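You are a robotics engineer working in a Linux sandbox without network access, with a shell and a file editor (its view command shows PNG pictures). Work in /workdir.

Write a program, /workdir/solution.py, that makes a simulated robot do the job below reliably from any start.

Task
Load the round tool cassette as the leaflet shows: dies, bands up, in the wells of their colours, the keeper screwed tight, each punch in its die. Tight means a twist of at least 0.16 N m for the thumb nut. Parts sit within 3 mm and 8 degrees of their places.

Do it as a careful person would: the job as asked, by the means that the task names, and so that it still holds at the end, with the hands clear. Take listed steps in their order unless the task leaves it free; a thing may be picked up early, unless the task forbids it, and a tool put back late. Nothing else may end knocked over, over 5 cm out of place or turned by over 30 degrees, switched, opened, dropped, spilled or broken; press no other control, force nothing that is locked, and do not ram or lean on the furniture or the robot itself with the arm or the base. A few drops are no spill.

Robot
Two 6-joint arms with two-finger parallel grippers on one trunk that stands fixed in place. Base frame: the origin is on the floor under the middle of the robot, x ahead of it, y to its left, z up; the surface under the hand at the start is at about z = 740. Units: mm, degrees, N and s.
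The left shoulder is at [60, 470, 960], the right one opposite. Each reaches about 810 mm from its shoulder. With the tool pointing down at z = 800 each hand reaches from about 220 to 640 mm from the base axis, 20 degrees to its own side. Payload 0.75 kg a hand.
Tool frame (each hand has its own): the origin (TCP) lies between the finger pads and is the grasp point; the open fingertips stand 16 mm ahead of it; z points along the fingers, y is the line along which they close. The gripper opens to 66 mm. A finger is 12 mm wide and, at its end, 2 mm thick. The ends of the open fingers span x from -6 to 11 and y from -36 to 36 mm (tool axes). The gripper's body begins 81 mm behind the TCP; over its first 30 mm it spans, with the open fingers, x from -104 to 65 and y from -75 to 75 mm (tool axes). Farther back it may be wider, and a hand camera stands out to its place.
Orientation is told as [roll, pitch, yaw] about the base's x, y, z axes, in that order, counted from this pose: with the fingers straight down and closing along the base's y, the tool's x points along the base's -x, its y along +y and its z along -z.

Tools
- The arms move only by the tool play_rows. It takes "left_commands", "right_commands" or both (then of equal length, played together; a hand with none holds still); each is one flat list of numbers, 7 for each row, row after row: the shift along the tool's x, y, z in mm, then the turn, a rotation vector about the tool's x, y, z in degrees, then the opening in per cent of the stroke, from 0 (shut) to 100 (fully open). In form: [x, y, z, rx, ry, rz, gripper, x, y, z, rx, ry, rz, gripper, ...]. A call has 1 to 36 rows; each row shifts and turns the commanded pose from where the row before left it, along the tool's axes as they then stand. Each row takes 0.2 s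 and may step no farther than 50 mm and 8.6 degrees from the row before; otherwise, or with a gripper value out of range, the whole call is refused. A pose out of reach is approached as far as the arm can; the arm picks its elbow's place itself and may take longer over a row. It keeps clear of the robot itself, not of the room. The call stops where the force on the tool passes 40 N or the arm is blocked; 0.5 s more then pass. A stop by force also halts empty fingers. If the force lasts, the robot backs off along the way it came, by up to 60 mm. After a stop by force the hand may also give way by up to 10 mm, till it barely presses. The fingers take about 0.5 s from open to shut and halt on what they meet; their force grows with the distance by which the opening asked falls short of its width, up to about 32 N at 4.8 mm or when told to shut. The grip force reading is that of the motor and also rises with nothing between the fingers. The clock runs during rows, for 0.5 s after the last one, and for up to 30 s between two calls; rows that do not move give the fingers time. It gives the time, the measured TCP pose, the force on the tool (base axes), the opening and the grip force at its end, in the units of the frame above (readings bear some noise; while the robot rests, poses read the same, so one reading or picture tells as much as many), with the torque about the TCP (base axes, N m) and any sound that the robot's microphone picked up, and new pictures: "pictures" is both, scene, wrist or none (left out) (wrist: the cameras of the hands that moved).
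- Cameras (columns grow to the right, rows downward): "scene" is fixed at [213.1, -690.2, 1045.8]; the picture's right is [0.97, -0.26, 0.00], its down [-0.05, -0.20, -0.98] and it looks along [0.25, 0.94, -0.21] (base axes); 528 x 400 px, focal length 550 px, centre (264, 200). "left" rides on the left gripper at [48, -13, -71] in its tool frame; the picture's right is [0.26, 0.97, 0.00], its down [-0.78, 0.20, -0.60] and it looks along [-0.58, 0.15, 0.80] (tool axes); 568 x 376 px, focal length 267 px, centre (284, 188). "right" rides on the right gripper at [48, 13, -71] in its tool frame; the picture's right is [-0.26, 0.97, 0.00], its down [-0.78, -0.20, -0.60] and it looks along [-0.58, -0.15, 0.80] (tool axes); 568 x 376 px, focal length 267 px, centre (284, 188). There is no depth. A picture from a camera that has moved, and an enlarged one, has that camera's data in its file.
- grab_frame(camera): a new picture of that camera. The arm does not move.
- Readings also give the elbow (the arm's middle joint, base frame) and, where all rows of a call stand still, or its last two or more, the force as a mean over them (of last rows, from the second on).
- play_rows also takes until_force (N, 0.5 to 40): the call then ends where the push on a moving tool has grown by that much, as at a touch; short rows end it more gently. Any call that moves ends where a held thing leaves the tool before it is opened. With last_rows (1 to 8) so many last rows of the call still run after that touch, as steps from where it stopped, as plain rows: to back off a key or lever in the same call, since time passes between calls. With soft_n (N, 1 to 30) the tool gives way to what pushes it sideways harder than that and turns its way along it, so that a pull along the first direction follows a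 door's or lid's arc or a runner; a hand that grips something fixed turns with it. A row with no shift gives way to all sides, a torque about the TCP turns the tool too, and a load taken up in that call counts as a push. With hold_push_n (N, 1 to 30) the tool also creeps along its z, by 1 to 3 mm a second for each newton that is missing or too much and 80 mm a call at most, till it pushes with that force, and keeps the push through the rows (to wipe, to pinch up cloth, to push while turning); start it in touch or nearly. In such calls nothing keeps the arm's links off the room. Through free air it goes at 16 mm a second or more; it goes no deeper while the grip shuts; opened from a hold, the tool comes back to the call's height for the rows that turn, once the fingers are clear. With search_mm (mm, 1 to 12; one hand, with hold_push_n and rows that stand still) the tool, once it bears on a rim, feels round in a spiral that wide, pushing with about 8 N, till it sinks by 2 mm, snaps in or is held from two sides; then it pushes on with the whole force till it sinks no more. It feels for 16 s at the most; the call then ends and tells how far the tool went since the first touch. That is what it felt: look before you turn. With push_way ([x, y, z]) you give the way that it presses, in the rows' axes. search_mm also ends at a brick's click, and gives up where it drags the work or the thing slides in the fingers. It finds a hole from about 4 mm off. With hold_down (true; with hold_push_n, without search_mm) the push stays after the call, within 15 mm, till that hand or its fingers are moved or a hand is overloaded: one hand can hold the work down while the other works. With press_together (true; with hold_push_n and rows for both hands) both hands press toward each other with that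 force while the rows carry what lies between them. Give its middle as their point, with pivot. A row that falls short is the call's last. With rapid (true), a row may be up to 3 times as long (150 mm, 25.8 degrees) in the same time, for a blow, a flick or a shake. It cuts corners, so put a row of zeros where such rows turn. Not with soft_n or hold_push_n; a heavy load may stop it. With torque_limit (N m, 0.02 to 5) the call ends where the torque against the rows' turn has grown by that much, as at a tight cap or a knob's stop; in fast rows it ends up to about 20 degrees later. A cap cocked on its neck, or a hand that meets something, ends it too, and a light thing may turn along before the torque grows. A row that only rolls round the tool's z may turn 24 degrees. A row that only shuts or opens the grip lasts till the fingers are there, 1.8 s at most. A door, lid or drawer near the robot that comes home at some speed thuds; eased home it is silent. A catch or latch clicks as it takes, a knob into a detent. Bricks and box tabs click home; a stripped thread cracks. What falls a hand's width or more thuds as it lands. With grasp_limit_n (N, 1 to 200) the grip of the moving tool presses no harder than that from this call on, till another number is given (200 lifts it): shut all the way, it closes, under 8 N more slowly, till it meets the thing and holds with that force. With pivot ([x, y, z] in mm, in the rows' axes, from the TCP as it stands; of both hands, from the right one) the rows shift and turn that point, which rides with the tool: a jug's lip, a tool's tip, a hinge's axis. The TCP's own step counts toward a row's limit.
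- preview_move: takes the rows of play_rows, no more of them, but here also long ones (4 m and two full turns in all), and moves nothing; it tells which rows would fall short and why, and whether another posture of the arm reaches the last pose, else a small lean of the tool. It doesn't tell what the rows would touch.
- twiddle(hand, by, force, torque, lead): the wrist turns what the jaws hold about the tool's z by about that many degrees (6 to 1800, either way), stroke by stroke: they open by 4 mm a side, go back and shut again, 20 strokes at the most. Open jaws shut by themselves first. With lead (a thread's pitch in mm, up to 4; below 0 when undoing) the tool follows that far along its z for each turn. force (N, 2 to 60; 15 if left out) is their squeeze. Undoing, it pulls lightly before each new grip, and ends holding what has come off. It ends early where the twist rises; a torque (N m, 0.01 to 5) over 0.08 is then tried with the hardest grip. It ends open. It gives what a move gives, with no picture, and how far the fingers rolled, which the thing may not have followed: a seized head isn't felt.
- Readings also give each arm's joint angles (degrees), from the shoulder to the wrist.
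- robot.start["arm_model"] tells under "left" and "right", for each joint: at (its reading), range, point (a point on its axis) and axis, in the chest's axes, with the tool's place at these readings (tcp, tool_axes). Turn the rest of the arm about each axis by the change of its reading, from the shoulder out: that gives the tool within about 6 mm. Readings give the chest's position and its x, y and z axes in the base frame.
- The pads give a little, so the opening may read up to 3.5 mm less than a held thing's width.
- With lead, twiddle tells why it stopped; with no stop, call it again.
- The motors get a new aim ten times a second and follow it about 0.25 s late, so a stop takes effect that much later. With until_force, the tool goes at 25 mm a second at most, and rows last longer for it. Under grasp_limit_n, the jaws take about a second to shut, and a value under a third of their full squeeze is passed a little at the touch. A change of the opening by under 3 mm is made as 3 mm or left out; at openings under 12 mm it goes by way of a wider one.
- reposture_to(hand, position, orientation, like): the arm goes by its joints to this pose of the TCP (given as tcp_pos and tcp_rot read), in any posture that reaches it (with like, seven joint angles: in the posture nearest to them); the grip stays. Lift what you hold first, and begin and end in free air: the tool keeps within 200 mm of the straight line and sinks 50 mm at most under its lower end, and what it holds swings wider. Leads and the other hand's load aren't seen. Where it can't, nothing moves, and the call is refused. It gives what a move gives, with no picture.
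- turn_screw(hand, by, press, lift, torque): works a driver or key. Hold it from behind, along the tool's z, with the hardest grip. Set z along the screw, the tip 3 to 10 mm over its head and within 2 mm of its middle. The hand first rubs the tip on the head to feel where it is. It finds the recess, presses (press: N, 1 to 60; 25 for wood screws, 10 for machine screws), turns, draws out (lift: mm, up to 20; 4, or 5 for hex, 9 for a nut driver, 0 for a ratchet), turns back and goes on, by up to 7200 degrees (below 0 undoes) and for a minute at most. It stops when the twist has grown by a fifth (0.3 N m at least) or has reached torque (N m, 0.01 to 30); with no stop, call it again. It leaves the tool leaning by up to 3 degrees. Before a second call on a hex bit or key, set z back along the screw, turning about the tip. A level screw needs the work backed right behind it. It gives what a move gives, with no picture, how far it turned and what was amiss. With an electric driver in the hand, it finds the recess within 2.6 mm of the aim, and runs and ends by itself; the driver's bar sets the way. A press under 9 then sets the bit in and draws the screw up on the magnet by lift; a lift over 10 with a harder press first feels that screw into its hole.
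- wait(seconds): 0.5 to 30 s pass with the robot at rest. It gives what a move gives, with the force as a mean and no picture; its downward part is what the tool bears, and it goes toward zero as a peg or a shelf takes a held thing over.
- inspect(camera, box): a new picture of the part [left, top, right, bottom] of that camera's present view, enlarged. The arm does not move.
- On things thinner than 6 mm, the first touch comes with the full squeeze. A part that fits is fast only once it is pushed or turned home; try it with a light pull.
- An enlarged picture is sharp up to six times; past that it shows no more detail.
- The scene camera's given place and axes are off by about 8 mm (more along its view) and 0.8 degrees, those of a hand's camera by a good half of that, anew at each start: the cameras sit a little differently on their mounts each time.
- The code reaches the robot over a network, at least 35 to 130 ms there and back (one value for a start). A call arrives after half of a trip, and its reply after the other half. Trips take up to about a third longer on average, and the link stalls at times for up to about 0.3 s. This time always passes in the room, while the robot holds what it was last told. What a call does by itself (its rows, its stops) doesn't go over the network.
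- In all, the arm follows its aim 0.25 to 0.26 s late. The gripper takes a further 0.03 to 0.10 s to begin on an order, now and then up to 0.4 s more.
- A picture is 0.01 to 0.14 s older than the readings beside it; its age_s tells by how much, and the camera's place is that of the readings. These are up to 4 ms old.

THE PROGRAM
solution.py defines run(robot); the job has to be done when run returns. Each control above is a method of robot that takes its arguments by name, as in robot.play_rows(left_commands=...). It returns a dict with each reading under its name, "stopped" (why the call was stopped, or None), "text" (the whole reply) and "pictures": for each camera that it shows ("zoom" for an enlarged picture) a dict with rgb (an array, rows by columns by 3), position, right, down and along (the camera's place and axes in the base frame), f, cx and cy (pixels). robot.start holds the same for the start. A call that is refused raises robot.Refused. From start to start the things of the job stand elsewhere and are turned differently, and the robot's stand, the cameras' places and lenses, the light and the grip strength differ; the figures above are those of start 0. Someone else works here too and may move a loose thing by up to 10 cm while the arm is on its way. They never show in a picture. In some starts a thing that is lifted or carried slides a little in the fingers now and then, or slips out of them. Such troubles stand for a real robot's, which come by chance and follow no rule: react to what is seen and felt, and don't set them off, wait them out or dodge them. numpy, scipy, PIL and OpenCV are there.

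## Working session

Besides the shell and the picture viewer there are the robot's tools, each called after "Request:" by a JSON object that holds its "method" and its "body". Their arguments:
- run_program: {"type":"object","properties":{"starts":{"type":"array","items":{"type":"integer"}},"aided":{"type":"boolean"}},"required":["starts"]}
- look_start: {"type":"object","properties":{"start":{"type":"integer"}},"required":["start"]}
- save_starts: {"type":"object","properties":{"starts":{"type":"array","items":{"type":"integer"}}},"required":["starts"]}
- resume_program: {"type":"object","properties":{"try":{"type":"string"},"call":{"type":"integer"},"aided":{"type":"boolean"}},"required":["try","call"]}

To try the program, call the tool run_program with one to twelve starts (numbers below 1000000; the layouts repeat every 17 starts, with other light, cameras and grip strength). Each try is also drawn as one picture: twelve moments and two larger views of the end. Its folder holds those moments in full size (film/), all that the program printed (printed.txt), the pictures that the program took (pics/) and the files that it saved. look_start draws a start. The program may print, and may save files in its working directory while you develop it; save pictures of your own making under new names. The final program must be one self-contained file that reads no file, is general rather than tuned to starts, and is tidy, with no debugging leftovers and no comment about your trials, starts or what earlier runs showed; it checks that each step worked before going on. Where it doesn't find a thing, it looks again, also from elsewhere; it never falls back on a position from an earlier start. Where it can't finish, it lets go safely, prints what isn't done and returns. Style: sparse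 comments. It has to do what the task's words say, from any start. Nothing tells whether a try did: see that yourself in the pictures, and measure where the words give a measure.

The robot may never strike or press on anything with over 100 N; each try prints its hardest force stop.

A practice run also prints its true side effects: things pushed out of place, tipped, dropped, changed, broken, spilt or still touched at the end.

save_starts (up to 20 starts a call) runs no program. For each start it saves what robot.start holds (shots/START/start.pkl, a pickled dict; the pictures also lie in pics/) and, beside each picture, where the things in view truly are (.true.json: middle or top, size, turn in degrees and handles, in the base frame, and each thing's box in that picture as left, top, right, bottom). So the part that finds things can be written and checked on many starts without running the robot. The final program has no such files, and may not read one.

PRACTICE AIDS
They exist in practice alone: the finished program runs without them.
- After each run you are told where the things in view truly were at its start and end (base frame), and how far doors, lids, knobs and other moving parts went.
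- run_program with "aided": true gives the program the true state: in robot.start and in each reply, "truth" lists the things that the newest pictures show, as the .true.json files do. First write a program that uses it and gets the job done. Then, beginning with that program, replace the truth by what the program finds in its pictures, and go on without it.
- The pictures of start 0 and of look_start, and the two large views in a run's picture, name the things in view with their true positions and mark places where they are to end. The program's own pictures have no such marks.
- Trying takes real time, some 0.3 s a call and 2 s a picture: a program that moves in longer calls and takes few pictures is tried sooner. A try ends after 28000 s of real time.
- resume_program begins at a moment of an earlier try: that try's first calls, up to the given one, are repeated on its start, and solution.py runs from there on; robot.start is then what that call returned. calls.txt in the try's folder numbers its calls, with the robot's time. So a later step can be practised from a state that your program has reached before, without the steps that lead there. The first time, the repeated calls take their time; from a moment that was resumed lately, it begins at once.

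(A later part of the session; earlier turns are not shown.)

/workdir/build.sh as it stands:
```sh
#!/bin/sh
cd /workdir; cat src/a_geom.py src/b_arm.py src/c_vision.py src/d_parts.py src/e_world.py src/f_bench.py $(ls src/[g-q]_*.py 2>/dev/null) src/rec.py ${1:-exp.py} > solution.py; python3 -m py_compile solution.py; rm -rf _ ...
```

```bash
cd /workdir && ./build.sh && wc -l src/* solution.py && cat src/h_job.py
```

```text
    90 src/a_geom.py
   289 src/b_arm.py
   313 src/c_vision.py
   132 src/d_parts.py
   116 src/e_world.py
   200 src/f_bench.py
   191 src/g_find.py
   161 src/g_plan.py
   399 src/h_job.py
    54 src/rec.py
  1952 solution.py
  3897 total
# ---------------------------------------------------------------- the job

# twists as the wrist reads them: the most for a free nut, the least for a tight one, and one that is plenty
FREE, TIGHT, PLENTY = 0.13, 0.16, 0.31
# where the nut's foot is held for a stroke of the wrist
STROKE_GRIP = np.array([0.5, 0.0, 16.0])


class Job(Bench):
    """Loads the cassette, one part after the other."""

    def __init__(self, robot):
        super().__init__(robot)
        self.planner, self.finder = Planner(self), Finder(self)
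        self.felt, self.tight = 0.0, False

    def undone(self):
        return [part for part in self.loading if part.state != 'seated' or (part is self.nut and not self.tight)]

    def lookout(self, arm, T, target, rise):
        """A pose over T from which the hand's camera has the target well in view."""
        T = above(T, rise)
        back = max(apply(inv(T), target)[0] - 5, 0) / max(math.hypot(T[0, 0], T[1, 0]), 0.5)
        T = shifted(T, min(back, 70) * unit(T[:3, 0] * (1, 1, 0)))
        inward = unit((arm.chain.shoulder - T[:3, 3]) * (1, 1, 0))
        return next((U for U in (shifted(T, k * inward) for k in range(0, 60, 10)) if arm.reaches(U)), T)

    def see(self, arm, part, slack=5.0):
        """Look at the part, or at the base that it sits in; it is lost if it isn't there."""
        if part.state == 'askew':
            if norm((part.middle - self.base.middle)[:2]) < self.base.radius:
                self.observe(arm, self.base, 15.0)
            return self.check(arm.look(part.middle, part.size + 18), part)
        part = self.base if part.state == 'seated' else part
        view = self.observe(arm, part, slack) or self.observe(arm, part, 25.0)
        if not view:
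            part.lose(part.middle)
            raise Blocked(f'the {part.name} is not where it was')
        return view

    def approach(self, arm, part, T, opening):
        """Go and look at the part from over the grip T. False if it stands so far off that T won't do."""
        arm.opening, before = opening, self.where(part)
        self.travel(arm, self.lookout(arm, T, apply(before, part.height / 2 * EZ), 85))
        self.see(arm, part)
        moved = untwist(inv(before) @ self.where(part))
        return norm(moved[:3]) < 8 and norm(moved[3:6 if part.period else 5]) < 8

    def shut(self, arm, part):
        opening = arm.opening
        arm.fingers(0.0)
        if abs(arm.gap + 0.7 - part.width) > 3.0:
            arm.fingers(opening)
            raise Blocked(f'the fingers did not close on the {part.name}')

    def grip(self, arm, part, axes, height):
        """Come down and shut the fingers on the part, this far along its axis."""
        first, at = self.where(part), height * EZ

        def goal():
            place = self.where(part)
            R = swing(first[:3, 2], place[:3, 2]) @ axes
            return pose(R, apply(place, at) - R @ part.pad)

        top = max(block[6] for block in part.blocks(first))
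        arm.line(above(goal(), top - apply(first, at)[2] + 18))
        self.see(arm, part, 3.0)
        arm.line(goal(), 12)
        log('at grip', apply(goal(), PAD) - apply(arm.tool(), PAD))
        arm.settle(goal(), PAD, 1.0 if part is self.nut else 1.5, 3)
        self.shut(arm, part)
        grasp = inv(arm.tool()) @ self.where(part)
        square = swing(grasp[:3, 2], unit(grasp[:3, 2] * (1, 0, 1))) @ grasp[:3, :3]
        arm.load, arm.grasp = part, pose(square, apply(grasp, at) * (1, 0, 1) - square @ at)

    def rise(self, arm, straight, to):
        arm.corner(shifted(arm.tool(), straight * EZ), to, 13)

    def pick(self, part):
        """Take the part. Gives the hand, and where to rest the part if it can't go straight to its seat."""
        for _ in range(3):
            self.wall = max([LEAFLET] + [apply(p.T, p.skin())[:, 0].max() + 5 for p in (self.base, part)])
            arm, T, opening, rest = self.planner.pick(part)
            axis, height = part.T[:3, 2], apply(inv(part.T) @ T, part.pad)[2]
            if self.approach(arm, part, T, opening) or self.placed(part):
                break
        if self.placed(part):
            return arm, None
        self.planner.missed.append((arm, T))
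        self.grip(arm, part, swing(axis, part.T[:3, 2]) @ T[:3, :3], height)
        self.planner.missed.clear()
        sunk = 0 if part.state == 'loose' else part.mouth_z - part.seat_z + 5
        part.state = 'held'
        self.rise(arm, sunk + 15, above(arm.tool(), sunk + 45))
        self.weigh_up(arm)
        return arm, rest

    def slipping(self, arm):
        """Whether the held part has slid so far that the pads barely have it."""
        pad = apply(inv(arm.grasp), arm.load.pad)
        return pad[2] > arm.load.height + 0.5 or norm(pad[:2]) > 6

    def release(self, arm, spare):
        arm.relax()
        part, arm.load = arm.load, None
        place = arm.tool() @ arm.grasp
        arm.fingers(part.width + spare)
        return place

    def withdraw(self, arm, part, target):
        self.rise(arm, part.height - part.hold + 14, self.lookout(arm, arm.tool(), target, 55))

    def set_down(self, arm, rests):
        """Stand or lay the held part on the table, in the first of these ways that will do."""
        part = arm.load
        for rest in rests + self.planner.anyhow(arm):
            places = [rest @ pose(rot(EZ * a)) for a in range(0, 360, 10)]
            n = self.planner.put(arm, shifted(places, 3 * EZ))
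            if n is not None:
                break
        else:
            raise Blocked(f'there is no way to set the {part.name} down')
        goal = lambda: places[n] @ inv(arm.grasp)
        self.travel(arm, above(goal(), 45))
        self.weigh_up(arm)
        arm.line(shifted(goal(), 8 * EZ), 12)
        arm.line(shifted(goal(), -4 * EZ), 4, learn=False)
        log('down', untwist(inv(places[n]) @ arm.tool() @ arm.grasp))
        place, pitch = self.release(arm, 16), pitch_of(rest)
        part.put(place[:3, 3], bearing(place[:3, 2 if pitch == 90 else 0]), pitch, 5.0, 4.0)
        self.withdraw(arm, part, part.middle)
        self.see(arm, part)

    def turns(self, part):
        """The turns about its axis at which the part fits its seat."""
        if part is self.punches['yellow']:
            return self.dies['yellow'].turn + np.arange(0, 360, 60)
        return np.arange(0, 360, part.period or 10)

    def hover(self, arm, T):
        """Come down to T, again if the held part's foot ends up to one side."""
        foot = arm.grasp[:3, 3]
        for again in range(4):
            if again:
                arm.line(shifted(T, 14 * EZ), 14, rest=0)
            arm.line(T, 8)
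            miss = apply(T, foot) - apply(arm.tool(), foot)
            log('hover', miss, rotvec(T[:3, :3] @ arm.tool()[:3, :3].T))
            if norm(miss[:2]) < 0.7 + 0.15 * again and abs(miss[2]) < 2.5:
                break

    def lower(self, arm, seat, height, slack):
        """Lower the held part to `height` over its seat, stirring it where it catches. True if it got there."""
        part = arm.load
        goal = lambda aside=0, turn=0: shifted(seat @ pose(rot(EZ * turn)) @ inv(arm.grasp), aside + height * EZ)
        left = lambda: apply(inv(seat) @ arm.tool(), arm.grasp[:3, 3])
        arm.line(goal(), 4.5, learn=False)
        for radius in (1.2, 2.4, None):
            log('lowered', height, left(), arm.reply[arm.side + '_force'])
            if left()[2] < height + slack or radius is None:
                return left()[2] < height + slack
            turn = 2.5 * radius * (part is self.keeper or part is self.punches['yellow'])
            ring = [goal(radius * heading(a), turn * math.sin(math.radians(1.5 * a))) for a in range(0, 720, 45)]
            arm.follow([arm.joints(T) for T in ring + [goal()]], learn=False)

    def look_past(self, arm, T):
        """The held keeper hides the base, so see the base from one side of the pose T."""
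        for side in (1, -1):
            aside = shifted(T, side * 95 * unit(T[:3, 1] * (1, 1, 0)))
            if arm.reaches(aside):
                self.travel(arm, aside)
                if self.observe(arm, self.base):
                    return
        self.base.lose(self.base.middle)
        raise Blocked('the base is not where it was')

    def insert(self, arm):
        """Bring the held part into its seat. False if it does not go in as it is held."""
        part = arm.load
        depth, clear = part.mouth_z - part.seat_z, self.summit() - part.seat_z
        seat = lambda turn=None: self.base.T @ self.seat(part, turn)
        goal = lambda height: shifted(seat() @ inv(arm.grasp), height * EZ)
        best_of = lambda turns: self.planner.put(arm, [shifted(seat(turn), (part.drop + 1.5) * EZ) for turn in turns])
        for _ in range(4):
            if part is self.punches['yellow']:
                self.find_flats(arm)
            turns, before = self.turns(part), self.base.T
            n = best_of(turns)
            if n is None or self.slipping(arm):
                return False
            part.turn = turns[n]
            over = self.lookout(arm, goal(0), apply(seat(), depth * EZ), clear + 22)
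            if part is self.keeper:
                self.look_past(arm, over)
                self.travel(arm, goal(clear + 14))
            else:
                self.travel(arm, over)
                self.see(arm, self.base)
            self.weigh_up(arm)
            if norm((self.base.T - before)[:3, 3]) > 15 or best_of([part.turn]) is None or self.slipping(arm):
                continue
            if part is not self.keeper:
                arm.corner(goal(clear + 15), goal(depth + 15))
                self.observe(arm, self.base)
                self.weigh_up(arm)
            self.hover(arm, goal(depth + 3))
            if part is self.nut:
                return self.lower(arm, seat(), depth - 7, 9.0)
            if self.lower(arm, seat(), depth - 8, 4.5) and self.lower(arm, seat(), part.drop - 5, 10 - part.drop / 2):
                return True
            arm.line(shifted(arm.tool(), (clear + 10) * EZ), 13)
            self.weigh_up(arm)
        return False

    def let_go(self, arm):
        """Leave the held part in its seat, and see how it sits."""
        part = arm.load
        self.release(arm, 9)
        part.state, part.pitch = 'seated', 0
        self.withdraw(arm, part, apply(self.where(part), part.height / 2 * EZ))
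        self.check(self.see(arm, self.base), part)

    def tighten(self, arm):
        """Turn on in small steps till the twist is plenty or the pads slip in the hardest grip. Gives the twist."""
        twists = []
        while len(twists) < 9 and arm.gap > self.nut.width - 2:
            arm.roll(arm.chain.inverse(arm.aim)[5] + 2.5)
            twists.append(arm.twist())
            if sum(twists[-3:]) / 3 >= PLENTY:
                log('tighten', np.array(twists), 'plenty', arm.q[5], arm.gap, arm.reply[arm.side + '_finger_force'])
                return sum(twists[-3:]) / 3
        log('tighten', np.array(twists), sum(twists[-6:]) / 6, arm.q[5], arm.gap, arm.reply[arm.side + '_finger_force'])
        return sum(twists[-6:]) / 6

    def stroke(self, arm):
        """Turn the nut as far as the wrist goes, slowly when it is nearly down. Gives the twist if it is tight."""
        near = self.nut.askew[2, 3] - self.base.T[2, 3] < self.nut.seat_z + 1.8
        step = 4.6 if near else 9.2
        while arm.q[5] < 145 and arm.gap > self.nut.width - 2:
            free = arm.roll(min(arm.chain.inverse(arm.aim)[5] + 34.9 * step, 160), step, torque_limit=0.11)
            log('stroke', near, round(arm.q[5]), free, round(arm.twist(), 2), untwist(inv(self.nut.askew) @ arm.tool() @ arm.grasp)[:3], arm.gap)
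            if arm.q[5] < 148 and (not free or (near and arm.twist() > TIGHT)):
                felt = self.tighten(arm)
                if felt >= TIGHT:
                    return felt
        return 0.0

    def regrip(self, arm):
        """Roll back with open fingers and take the nut anew, in line with the wrist."""
        nut = self.nut
        arm.relax()
        arm.fingers(nut.width + 14)
        arm.roll(-160)
        if not self.weigh_up(arm):
            raise Blocked('the nut is not seen on the stud')
        nut.askew = arm.tool() @ arm.grasp
        axes = swing(arm.tool()[:3, 2], -EZ) @ arm.tool()[:3, :3]
        miss = arm.grasp[:3, 3] - STROKE_GRIP
        log('regrip', miss, untwist(inv(self.base.T @ self.seat(nut)) @ nut.askew), rotvec(axes @ arm.tool()[:3, :3].T))
        if norm(miss[:2]) > 1.3 or abs(miss[2]) > 2.5:
            self.hover(arm, pose(axes, nut.askew[:3, 3] - axes @ STROKE_GRIP))
        self.shut(arm, nut)
        arm.grasp = inv(arm.tool()) @ nut.askew
        if nut.askew[2, 3] - self.base.T[2, 3] > STUD_TOP - 2.7:
            arm.line(shifted(arm.tool(), -5 * EZ), 4.5, learn=False)

    def screw(self, arm):
        """Run the held nut down with strokes of the wrist. If the pads slip in tightening, do that twice."""
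        self.nut.state, self.nut.askew = 'askew', arm.tool() @ arm.grasp
        self.belief.loosen(self.base.name, [4, 4, 0, 6])
        for _ in range(14):
            snug = self.felt >= TIGHT
            self.felt = self.tighten(arm) if snug else self.stroke(arm)
            self.tight = self.felt >= (FREE if snug else PLENTY)
            if self.tight:
                print(f'The wrist reads a twist of {self.felt:.2f} N m at the nut.')
                break
            self.regrip(arm)
        self.let_go(arm)

    def placed(self, part):
        """Whether the part is in its seat or, if it is the nut, on its stud."""
        if part is not self.nut or part.state != 'askew':
            return part.state == 'seated'
        off = untwist(inv(self.base.T @ self.seat(part)) @ part.askew)
        return norm(off[:2]) < 4.5 and off[2] < 9.0 and norm(off[3:5]) < 15

    def hold(self, part, slant):
        """Grip a part that sits on the base."""
        arm, T = self.planner.hold(part, slant)
        if not self.approach(arm, part, T, part.width + 12):
            raise Blocked(f'the {part.name} has moved')
        self.grip(arm, part, T[:3, :3], part.hold)
        return arm

    def tow(self, shift):
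        """Draw the base over the mat by the keeper's hub."""
        arm = self.hold(self.keeper, 50)
        start = arm.tool()
        for _ in range(4):
            left = shift - (arm.tool() - start)[:3, 3] * (1, 1, 0)
            log('tow', shift, left, arm.tool()[:3, 3] - start[:3, 3], arm.reply[arm.side + '_force'])
            if norm(left) < 4:
                break
            arm.send([shifted(arm.aim, left * k) for k in np.linspace(0.1, 1, 10)])
        moved = (arm.tool() - start)[:3, 3]
        self.belief.x[self.belief.slots[self.base.name][:2]] += moved[:2]
        self.belief.loosen(self.base.name, [3, 3, 0, 5])
        self.let_go(arm)

    def advance(self, part):
        """Bring the part one step nearer to its place."""
        arm = next((arm for arm in self.arms if arm.load), None)
        if arm and arm.load is part and self.insert(arm):
            (self.screw if part is self.nut else self.let_go)(arm)
        elif arm:
            self.set_down(arm, self.planner.places(arm.load))
        elif part is self.nut and self.planner.berth() is not None:
            self.tow(self.planner.berth())
        elif self.placed(part):
            self.screw(self.hold(part, 0))
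        else:
            arm, rest = self.pick(part)
            if rest is not None:
                self.set_down(arm, [rest] + self.planner.places(part))

    def recover(self):
        """After a mishap: see what the hands still hold, and bring them clear."""
        reply = self.robot.wait(seconds=1.0)
        for arm in self.arms:
            arm.note(reply)
            self.belief.loosen(arm.side, 0.1 * arm.ERRORS)
            part = arm.load
            if part and part.state != 'held':
                self.release(arm, 9)
            elif part and arm.gap < part.width - 6:
                arm.load = None
                part.lose(apply(arm.tool(), arm.grasp[:3, 3]))
            if arm.tool()[2, 3] < TABLE + 130:
                self.rise(arm, 35, self.lookout(arm, arm.tool(), arm.tool()[:3, 3], 70))
            if arm.load:
                self.weigh_up(arm)

    def attempt(self, step, *args):
        """Do a step; if it fails, say why and get clear. True if it went through."""
        for _ in range(3):
            try:
                step(*args)
                return step != self.recover
            except (Blocked, self.robot.Refused) as trouble:
                print(trouble)
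                log('TROUBLE', trouble)
                step, args = self.recover, ()
        return False

    def begin(self):
        for arm in self.arms:
            self.find_camera(arm, arm.own(View(self.robot.start['pictures'][arm.side], arm.gains)))
            arm.fingers(24)
            self.find_camera(arm, arm.look(apply(arm.tool(), 3 * EX), 36))
        self.finder.survey(self.parts)
        tell(self, *self.parts); save_state(self)

    def search(self, part):
        """Look for the part and the base. If that fails, another part may have been taken for it: look for all anew."""
        self.finder.survey([self.base, part])
        part.doubted = False
        if 'lost' in (part.state, self.base.state):
            others = [other for other in self.loading if other.state == 'loose']
            for other in others:
                other.lose(None)
            self.finder.survey([self.base, part, *others])

    def load(self):
        """Work on the first part that is not in its place, till all are or one has had too many tries."""
        tries, failures = dict.fromkeys(self.loading, 0), 0
        while self.undone() and tries[self.undone()[0]] < 20:
            part = self.undone()[0]
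            tries[part] += 1
            if 'lost' in (part.state, self.base.state):
                self.attempt(self.search, part)
                tries[part] += 7 * ('lost' in (part.state, self.base.state))
            else:
                failures = 0 if self.attempt(self.advance, part) else failures + 1
            if failures >= 3 and part.state in ('loose', 'askew'):
                part.lose(part.middle)
                part.doubted, failures = True, 0
            tell(self, part, self.base); save_state(self)

    def finish(self):
        for arm in self.arms:
            for _ in range(3):
                if arm.load:
                    self.attempt(self.set_down, arm, self.planner.places(arm.load))
        for arm in self.arms:
            self.attempt(self.park, arm)
        left = [part.name + ' (not found)' * (part.state == 'lost') for part in self.undone()]
        print('Not done: ' + ', '.join(left) if left else 'The cassette is loaded.')
```

```bash
cd /workdir && cat src/a_geom.py src/b_arm.py
```

```text
"""Loads the round tool cassette: dies, keeper, thumb nut, punches."""
import itertools
import math

import cv2
import numpy as np
from scipy.spatial import ConvexHull
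from scipy.spatial.transform import Rotation

EX, EY, EZ = np.eye(3)
DOWN = np.diag([-1.0, 1.0, -1.0])


# ---------------------------------------------------------------- geometry

def unit(v):
    v = np.asarray(v, float)
    return v / np.maximum(np.linalg.norm(v, axis=-1, keepdims=True), 1e-12)


def norm(v):
    return float(np.linalg.norm(v))


def rot(v):
    return cv2.Rodrigues(np.radians(np.asarray(v, float)))[0]


def rotvec(R):
    return Rotation.from_matrix(R).as_rotvec(degrees=True)


def heading(deg):
    return np.array([math.cos(math.radians(deg)), math.sin(math.radians(deg)), 0.0])


def bearing(v):
    return math.degrees(math.atan2(v[1], v[0]))


def wrap(deg, period=360.0):
    return (deg + period / 2) % period - period / 2


def swing(a, b):
    """The least rotation that turns direction a into b."""
    c = np.cross(a, b)
    return rot(unit(c) * math.degrees(math.atan2(norm(c), np.dot(a, b))))


def pose(R=None, p=(0, 0, 0)):
    T = np.eye(4)
    if R is not None:
        T[:3, :3] = R
    T[:3, 3] = p
    return T


def inv(T):
    return pose(T[:3, :3].T, -T[:3, :3].T @ T[:3, 3])


def apply(T, X):
    return np.asarray(X, float) @ T[:3, :3].T + T[:3, 3]


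def twist(v):
    return pose(rot(v[3:]), v[:3])


def untwist(T):
    return np.r_[T[:3, 3], rotvec(T[:3, :3])]


def shifted(T, d):
    T = np.array(T)
    T[..., :3, 3] += d
    return T


def blend(A, B, s):
    turn = rot(s * rotvec(B[:3, :3] @ A[:3, :3].T))
    return pose(turn @ A[:3, :3], A[:3, 3] + s * (B[:3, 3] - A[:3, 3]))


def hand_axes(yaw, lean):
    """Fingers down, leaning by `lean` so that they point along `yaw`."""
    return rot(EZ * yaw) @ rot(-EY * lean) @ DOWN


# ---------------------------------------------------------------- the arms

def turns(axis, deg):
    """Rotations about the y (1) or z (2) axis, for an array of angles."""
    a = np.radians(deg)
    R = np.zeros(np.shape(a) + (3, 3))
    i, j = (axis + 1) % 3, (axis + 2) % 3
    R[..., axis, axis] = 1
    R[..., i, i] = R[..., j, j] = np.cos(a)
    R[..., j, i], R[..., i, j] = np.sin(a), -np.sin(a)
    return R


class Chain:
    """Waist, shoulder, elbow, forearm roll, wrist pitch and wrist roll of one arm."""

    def __init__(self, model, chest):
        point, tcp = apply(chest, model['point']), apply(chest, model['tcp'])
        self.shoulder, upper = point[1], point[3] - point[1]
        self.upper, self.fore, self.hand = norm(upper), norm(point[5] - point[3]), norm(tcp - point[5])
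        bend = math.degrees(math.acos(upper[2] / self.upper)) - model['at'][1]
        limits = np.delete(model['range'], 2, axis=0) + np.array([0, bend, -bend, 0, 0, 0])[:, None]
        self.low = np.maximum(limits[:, 0] + 6, [-110, -60, 20, -100, 15, -180])
        self.high = np.minimum(limits[:, 1] - [6, 2, 6, 6, 6, 6], [110, 90, 140, 100, 120, 180])

    def forward(self, q):
        q = np.moveaxis(np.asarray(q, float), -1, 0)
        waist = turns(2, q[0])
        fore = waist @ turns(1, q[1] + q[2])
        T = np.zeros(q.shape[1:] + (4, 4))
        T[..., :3, :3] = fore @ turns(2, q[3]) @ turns(1, q[4]) @ turns(2, q[5])
        T[..., :3, 3] = (self.shoulder + self.upper * (waist @ turns(1, q[1]))[..., 2]
                         + self.fore * fore[..., 2] + self.hand * T[..., :3, 2])
        T[..., 3, 3] = 1
        return T

    def inverse(self, T):
        """Joint angles; a pose out of reach gives a straight elbow."""
        w = np.moveaxis(T[..., :3, 3] - self.hand * T[..., :3, 2] - self.shoulder, -1, 0)
        cos = ((w ** 2).sum(0) - self.upper ** 2 - self.fore ** 2) / (2 * self.upper * self.fore)
        elbow = np.arccos(np.clip(cos, -1, 1))
        shoulder = np.arctan2(np.hypot(w[0], w[1]), w[2]) - np.arctan2(
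            self.fore * np.sin(elbow), self.upper + self.fore * np.cos(elbow))
        waist = np.arctan2(w[1], w[0])
        fore = turns(2, np.degrees(waist)) @ turns(1, np.degrees(shoulder + elbow))
        M = np.swapaxes(fore, -1, -2) @ T[..., :3, :3]
        return np.degrees(np.stack([waist, shoulder, elbow, np.arctan2(M[..., 1, 2], M[..., 0, 2]),
                                    np.arccos(np.clip(M[..., 2, 2], -1, 1)),
                                    np.arctan2(M[..., 2, 1], -M[..., 2, 0])], -1))

    def room(self, q):
        """Degrees left to the nearest joint limit."""
        return np.minimum(q - self.low, self.high - q).min(-1)

    def jacobian(self, q, point=(0, 0, 0)):
        T = self.forward(q + np.vstack([np.zeros(6), 0.01 * np.eye(6)]))
        p = T[:, :3, :3] @ np.asarray(point, float) + T[:, :3, 3]
        return np.c_[p[1:] - p[0], rotvec(T[1:, :3, :3] @ T[0, :3, :3].T)].T / 0.01


class Belief:
    """One Kalman filter for the errors of both arms and the places of the parts."""

    def __init__(self):
        self.x, self.P, self.slots = np.zeros(0), np.zeros((0, 0)), {}

    def reset(self, name, value, sigma):
        if name not in self.slots:
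            self.slots[name] = np.arange(len(value)) + len(self.x)
            self.x, self.P = np.pad(self.x, (0, len(value))), np.pad(self.P, (0, len(value)))
        i = self.slots[name]
        self.x[i], self.P[i], self.P[:, i] = value, 0, 0
        self.loosen(name, sigma)

    def loosen(self, name, sigma):
        i = self.slots[name]
        self.P[i, i] += np.square(sigma)

    def __getitem__(self, name):
        return self.x[self.slots[name]]

    def linearise(self, names, model, x):
        """The pose that `model` predicts from the state x, and its slopes as twists."""
        split = lambda y: [y[self.slots[name]] for name in names]
        T, J = model(*split(x)), np.zeros((6, len(x)))
        for i in np.concatenate([self.slots[name] for name in names]):
            y = x.copy()
            y[i] += 0.01
            J[:, i] = untwist(inv(T) @ model(*split(y))) / 0.01
        return T, J

    def predict(self, names, model):
        T, J = self.linearise(names, model, self.x)
        return T, J @ self.P @ J.T

    def update(self, names, model, seen, noise):
        x = self.x
        for _ in range(3):
            T, J = self.linearise(names, model, x)
            gain = self.P @ J.T @ np.linalg.inv(J @ self.P @ J.T + noise)
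            x = self.x + gain @ (J @ (x - self.x) - untwist(inv(seen) @ T))
        self.x, self.P = x, self.P - gain @ J @ self.P
        self.P = (self.P + self.P.T) / 2


def between(A, B):
    """Poses from A (left out) to B, no farther apart than a row may step."""
    step = untwist(inv(A) @ B)
    n = math.ceil(max(norm(step[:3]) / 49.5, norm(step[3:]) / 8.5, 1e-6))
    return [blend(A, B, (i + 1) / n) for i in range(n)]


class Blocked(Exception):
    """A step could not be done as planned."""


class Arm:
    """Moves one hand to true poses, making up for the joints' offsets, friction and sag."""

    STROKE = 66.0
    FRICTION = np.array([0.14, 1.1, 0.38, 0.15, 0.2, 0.12])
    # joint offsets, camera mount, shift of the whole arm, bending of the joints under their load
    ERRORS = np.r_[[2, 1.5, 1.5, 3, 3, 3], [4, 4, 5, 0.4, 0.4, 0.5], [2, 2, 4], [0, 0.04, 0.06, 0.1, 0.1, 0]]

    def __init__(self, robot, side, belief):
        self.robot, self.side, self.belief = robot, side, belief
        self.sign = 1 if side == 'left' else -1
        start = robot.start
        self.chain = Chain(start['arm_model'][side], pose(np.array(start['chest axes']).T, start['chest position']))
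        belief.reset(side, 0 * self.ERRORS, self.ERRORS)
        self.note(start)
        camera = View(start['pictures'][side]).T
        self.mount = pose(self.read[:3, :3].T @ camera[:3, :3], (48.0, -12.6 * self.sign, -71.1))
        self.camera_shift = (self.read @ self.mount - camera)[:3, 3]
        self.gains = white_balance(View(start['pictures'][side]))
        self.opening, self.load, self.grasp = self.STROKE, None, None
        self.play = np.c_[np.zeros(6), self.FRICTION]
        self.play_cov = np.array([np.diag([0.0, (0.03 + 0.12 * f) ** 2]) for f in self.FRICTION])
        self.lose_aim()

    def note(self, reply):
        get = lambda name: reply[self.side + '_' + name]
        self.read = pose(Rotation.from_euler('xyz', get('tcp_rot'), degrees=True).as_matrix() @ DOWN, get('tcp_pos'))
        self.q, self.gap, self.reply = self.chain.inverse(self.read), get('finger_gap'), reply

    def lose_aim(self):
        """After the robot has steered by itself, the commanded pose is only known roughly."""
        self.aim = self.read.copy()
        self.play[:, 0] = 0
        self.play_cov[:, 0, 0] = 1.0
        self.play_cov[:, 0, 1] = self.play_cov[:, 1, 0] = 0

    def offsets(self, q, errors):
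        lever = (self.chain.forward(q + 0.01 * np.eye(6))[:, 2, 3] - self.chain.forward(q)[2, 3]) / 0.01
        return errors[:6] + errors[15:] * lever

    def tool(self, q=None, errors=None):
        q = self.q if q is None else q
        errors = self.belief[self.side] if errors is None else errors
        return shifted(self.chain.forward(q + self.offsets(q, errors)), errors[12:15])

    def eye(self, errors=None):
        errors = self.belief[self.side] if errors is None else errors
        return self.mount @ twist(errors[6:12])

    def joints(self, T):
        """The readings at which the tool truly stands at T (one pose or many)."""
        errors = self.belief[self.side]
        T = np.array(T)
        T[..., :3, 3] -= errors[12:15]
        q = self.chain.inverse(T)
        return q - (self.offsets(q - errors[:6], errors) if q.ndim == 1 else errors[:6])

    def reaches(self, T):
        q = self.joints(T)
        return (self.chain.room(q) >= 0) & (q[..., 2] + self.belief[self.side][2] > 12)

    def send(self, aims, **options):
        for first in range(0, len(aims), 36):
            rows = []
            for T in aims[first:first + 36]:
                rows += [*untwist(inv(self.aim) @ T), 100 * self.opening / self.STROKE]
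                self.aim = T
            self.note(self.robot.play_rows(**{self.side + '_commands': [float(v) for v in rows]}, **options))
            if self.reply['stopped'] or 'out of reach' in self.reply['text']:
                self.lose_aim()
                raise Blocked(f"{self.side} hand: {self.reply['stopped'] or 'out of reach'}")

    def follow(self, path, rest=1, learn=True, **options):
        """Play a path of joint readings, each joint's command leading it by its friction."""
        start, lead = self.q, self.chain.inverse(self.aim) - self.q
        aims, way, mark = [self.aim], np.zeros(6), start
        for q in path:
            moving = np.abs(q - mark) > 0.04
            way, mark = np.where(moving, np.sign(q - mark), way), np.where(moving, q, mark)
            lead = np.where(way != 0, self.play[:, 0] + way * self.play[:, 1], lead)
            aims += between(aims[-1], self.chain.forward(q + lead))
        self.send(aims[1:] + aims[-1:] * rest, **options)
        travel = np.abs(self.q - start)
        self.belief.loosen(self.side, np.r_[0.004 * np.sqrt(travel + travel[:3].sum()), np.zeros(15)])
        self.play_cov[:, 0, 0] += 0.03 ** 2 + (0.008 * norm(travel[:5]) + 0.002 * travel[5]) ** 2
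        for j in np.flatnonzero(way) if learn else ():
            if travel[j] > 0.08 or way[j] * (path[-1][j] - self.q[j]) > 0.06:
                h, P = np.array([1.0, way[j]]), self.play_cov[j]
                gain = P @ h / (h @ P @ h + 0.08 ** 2)
                self.play[j] += gain * np.clip(path[-1][j] + lead[j] - self.q[j] - h @ self.play[j], -3, 3)
                P -= np.outer(gain, h @ P)
        self.play[:, 1] = np.clip(self.play[:, 1], 0.5 * self.FRICTION, 2 * self.FRICTION)

    def straight(self, start, goal, step=25.0):
        """A path along a straight line that slows down towards its end."""
        d = untwist(inv(start) @ goal)
        n = math.ceil(1.5 * max(norm(d[:3]) / step, norm(d[3:]) / 7, 0.1))
        return [self.joints(blend(start, goal, math.sin(math.pi / 2 * (k + 1) / n))) for k in range(n)]

    def sweep(self, corners):
        """A path through these joint readings that starts and ends gently."""
        fine = np.vstack([np.linspace(a, b, 20, endpoint=False) for a, b in zip(corners, corners[1:])] + [corners[-1]])
        T = self.chain.forward(fine)
        shift = np.linalg.norm(np.diff(T[:, :3, 3], axis=0), axis=1)
        turn = np.linalg.norm(rotvec(T[1:, :3, :3] @ np.swapaxes(T[:-1, :3, :3], 1, 2)), axis=1)
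        rows = np.r_[0, np.cumsum(np.maximum(np.maximum(shift / 40, turn / 7.8), 1e-6))]
        speed = np.r_[0.4, np.ones(max(math.ceil(rows[-1] - 1.2), 0)), 0.6, 0.2]
        at = np.cumsum(speed) / speed.sum() * rows[-1]
        return list(np.array([np.interp(at, rows, joint) for joint in fine.T]).T)

    def line(self, goal, step=25.0, **options):
        self.follow(self.straight(self.tool(), goal, step), **options)

    def corner(self, first, goal, step=25.0):
        self.follow(self.straight(self.tool(), first, step) + self.straight(first, goal))

    def settle(self, goal, point, within, tries=5):
        """Nudge the joints till `point` of the tool stands over its place; its height matters little."""
        weight = np.array([3, 3, 0.4, 1.5, 1.5, 1.0])
        for left in range(tries, -1, -1):
            now = self.tool()
            miss = np.r_[apply(goal, point) - apply(now, point), rotvec(goal[:3, :3] @ now[:3, :3].T)]
            if not left or (norm(miss[:2]) < within and abs(miss[2]) < 2.5 and norm(miss[3:]) < 1.2):
                return norm(miss[:2])
            A = np.vstack([weight[:, None] * self.chain.jacobian(self.q, point), np.diag([1, 4, 2, 1, 1, 1])])
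            self.follow([self.q + np.linalg.lstsq(A, np.r_[weight * miss, np.zeros(6)], rcond=None)[0]])

    def relax(self):
        """Stop pressing on whatever the hand touches, but do not turn the wrist back."""
        q = np.r_[(self.q + self.play[:, 0])[:5], self.chain.inverse(self.aim)[5]]
        self.send(between(self.aim, self.chain.forward(q)))

    def roll(self, to, step=23.9, **options):
        """Turn the wrist alone. False if the torque stopped it."""
        by = to - self.chain.inverse(self.aim)[5]
        n = math.ceil(abs(by) / step + 1e-6)
        try:
            self.send([self.aim @ pose(rot(EZ * by * min(k, n) / n)) for k in range(1, n + 2)], **options)
        except Blocked:
            if 'torque' not in (self.reply['stopped'] or ''):
                raise
        return not self.reply['stopped']

    def twist(self):
        """The torque against the wrist's roll, the joint's own friction included."""
        return -np.dot(self.reply[self.side + '_torque'], self.read[:3, 2])

    def fingers(self, opening, **options):
        self.opening = min(opening, self.STROKE)
        self.send([self.aim] * 2, **options)

    def look(self, at=None, radius=0.0):
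        """A picture from the hand; with `at`, an enlarged one of that ball."""
        if at is None:
            picture = self.robot.grab_frame(camera=self.side)['pictures'][self.side]
        else:
            wide = View(self.robot.start['pictures'][self.side])
            wide.T = self.tool() @ self.eye()
            ring = at + radius * np.array([wide.T[:3, :2] @ heading(a)[:2] for a in range(0, 360, 45)])
            uv = wide.project(ring)
            low, high = np.clip(uv.min(0), 0, wide.size - 40), np.clip(uv.max(0), 40, wide.size)
            box = [float(v) for v in (*low, *np.maximum(high, low + 20))]
            picture = self.robot.inspect(camera=self.side, box=box)['pictures']['zoom']
        return self.own(View(picture, self.gains))

    def own(self, view):
        """Give a picture from this hand its true camera pose."""
        if view.arm is None:
            view.arm, self.q = self, self.chain.inverse(shifted(view.T, self.camera_shift) @ inv(self.mount))
        view.T = self.tool() @ self.eye()
        return view
```

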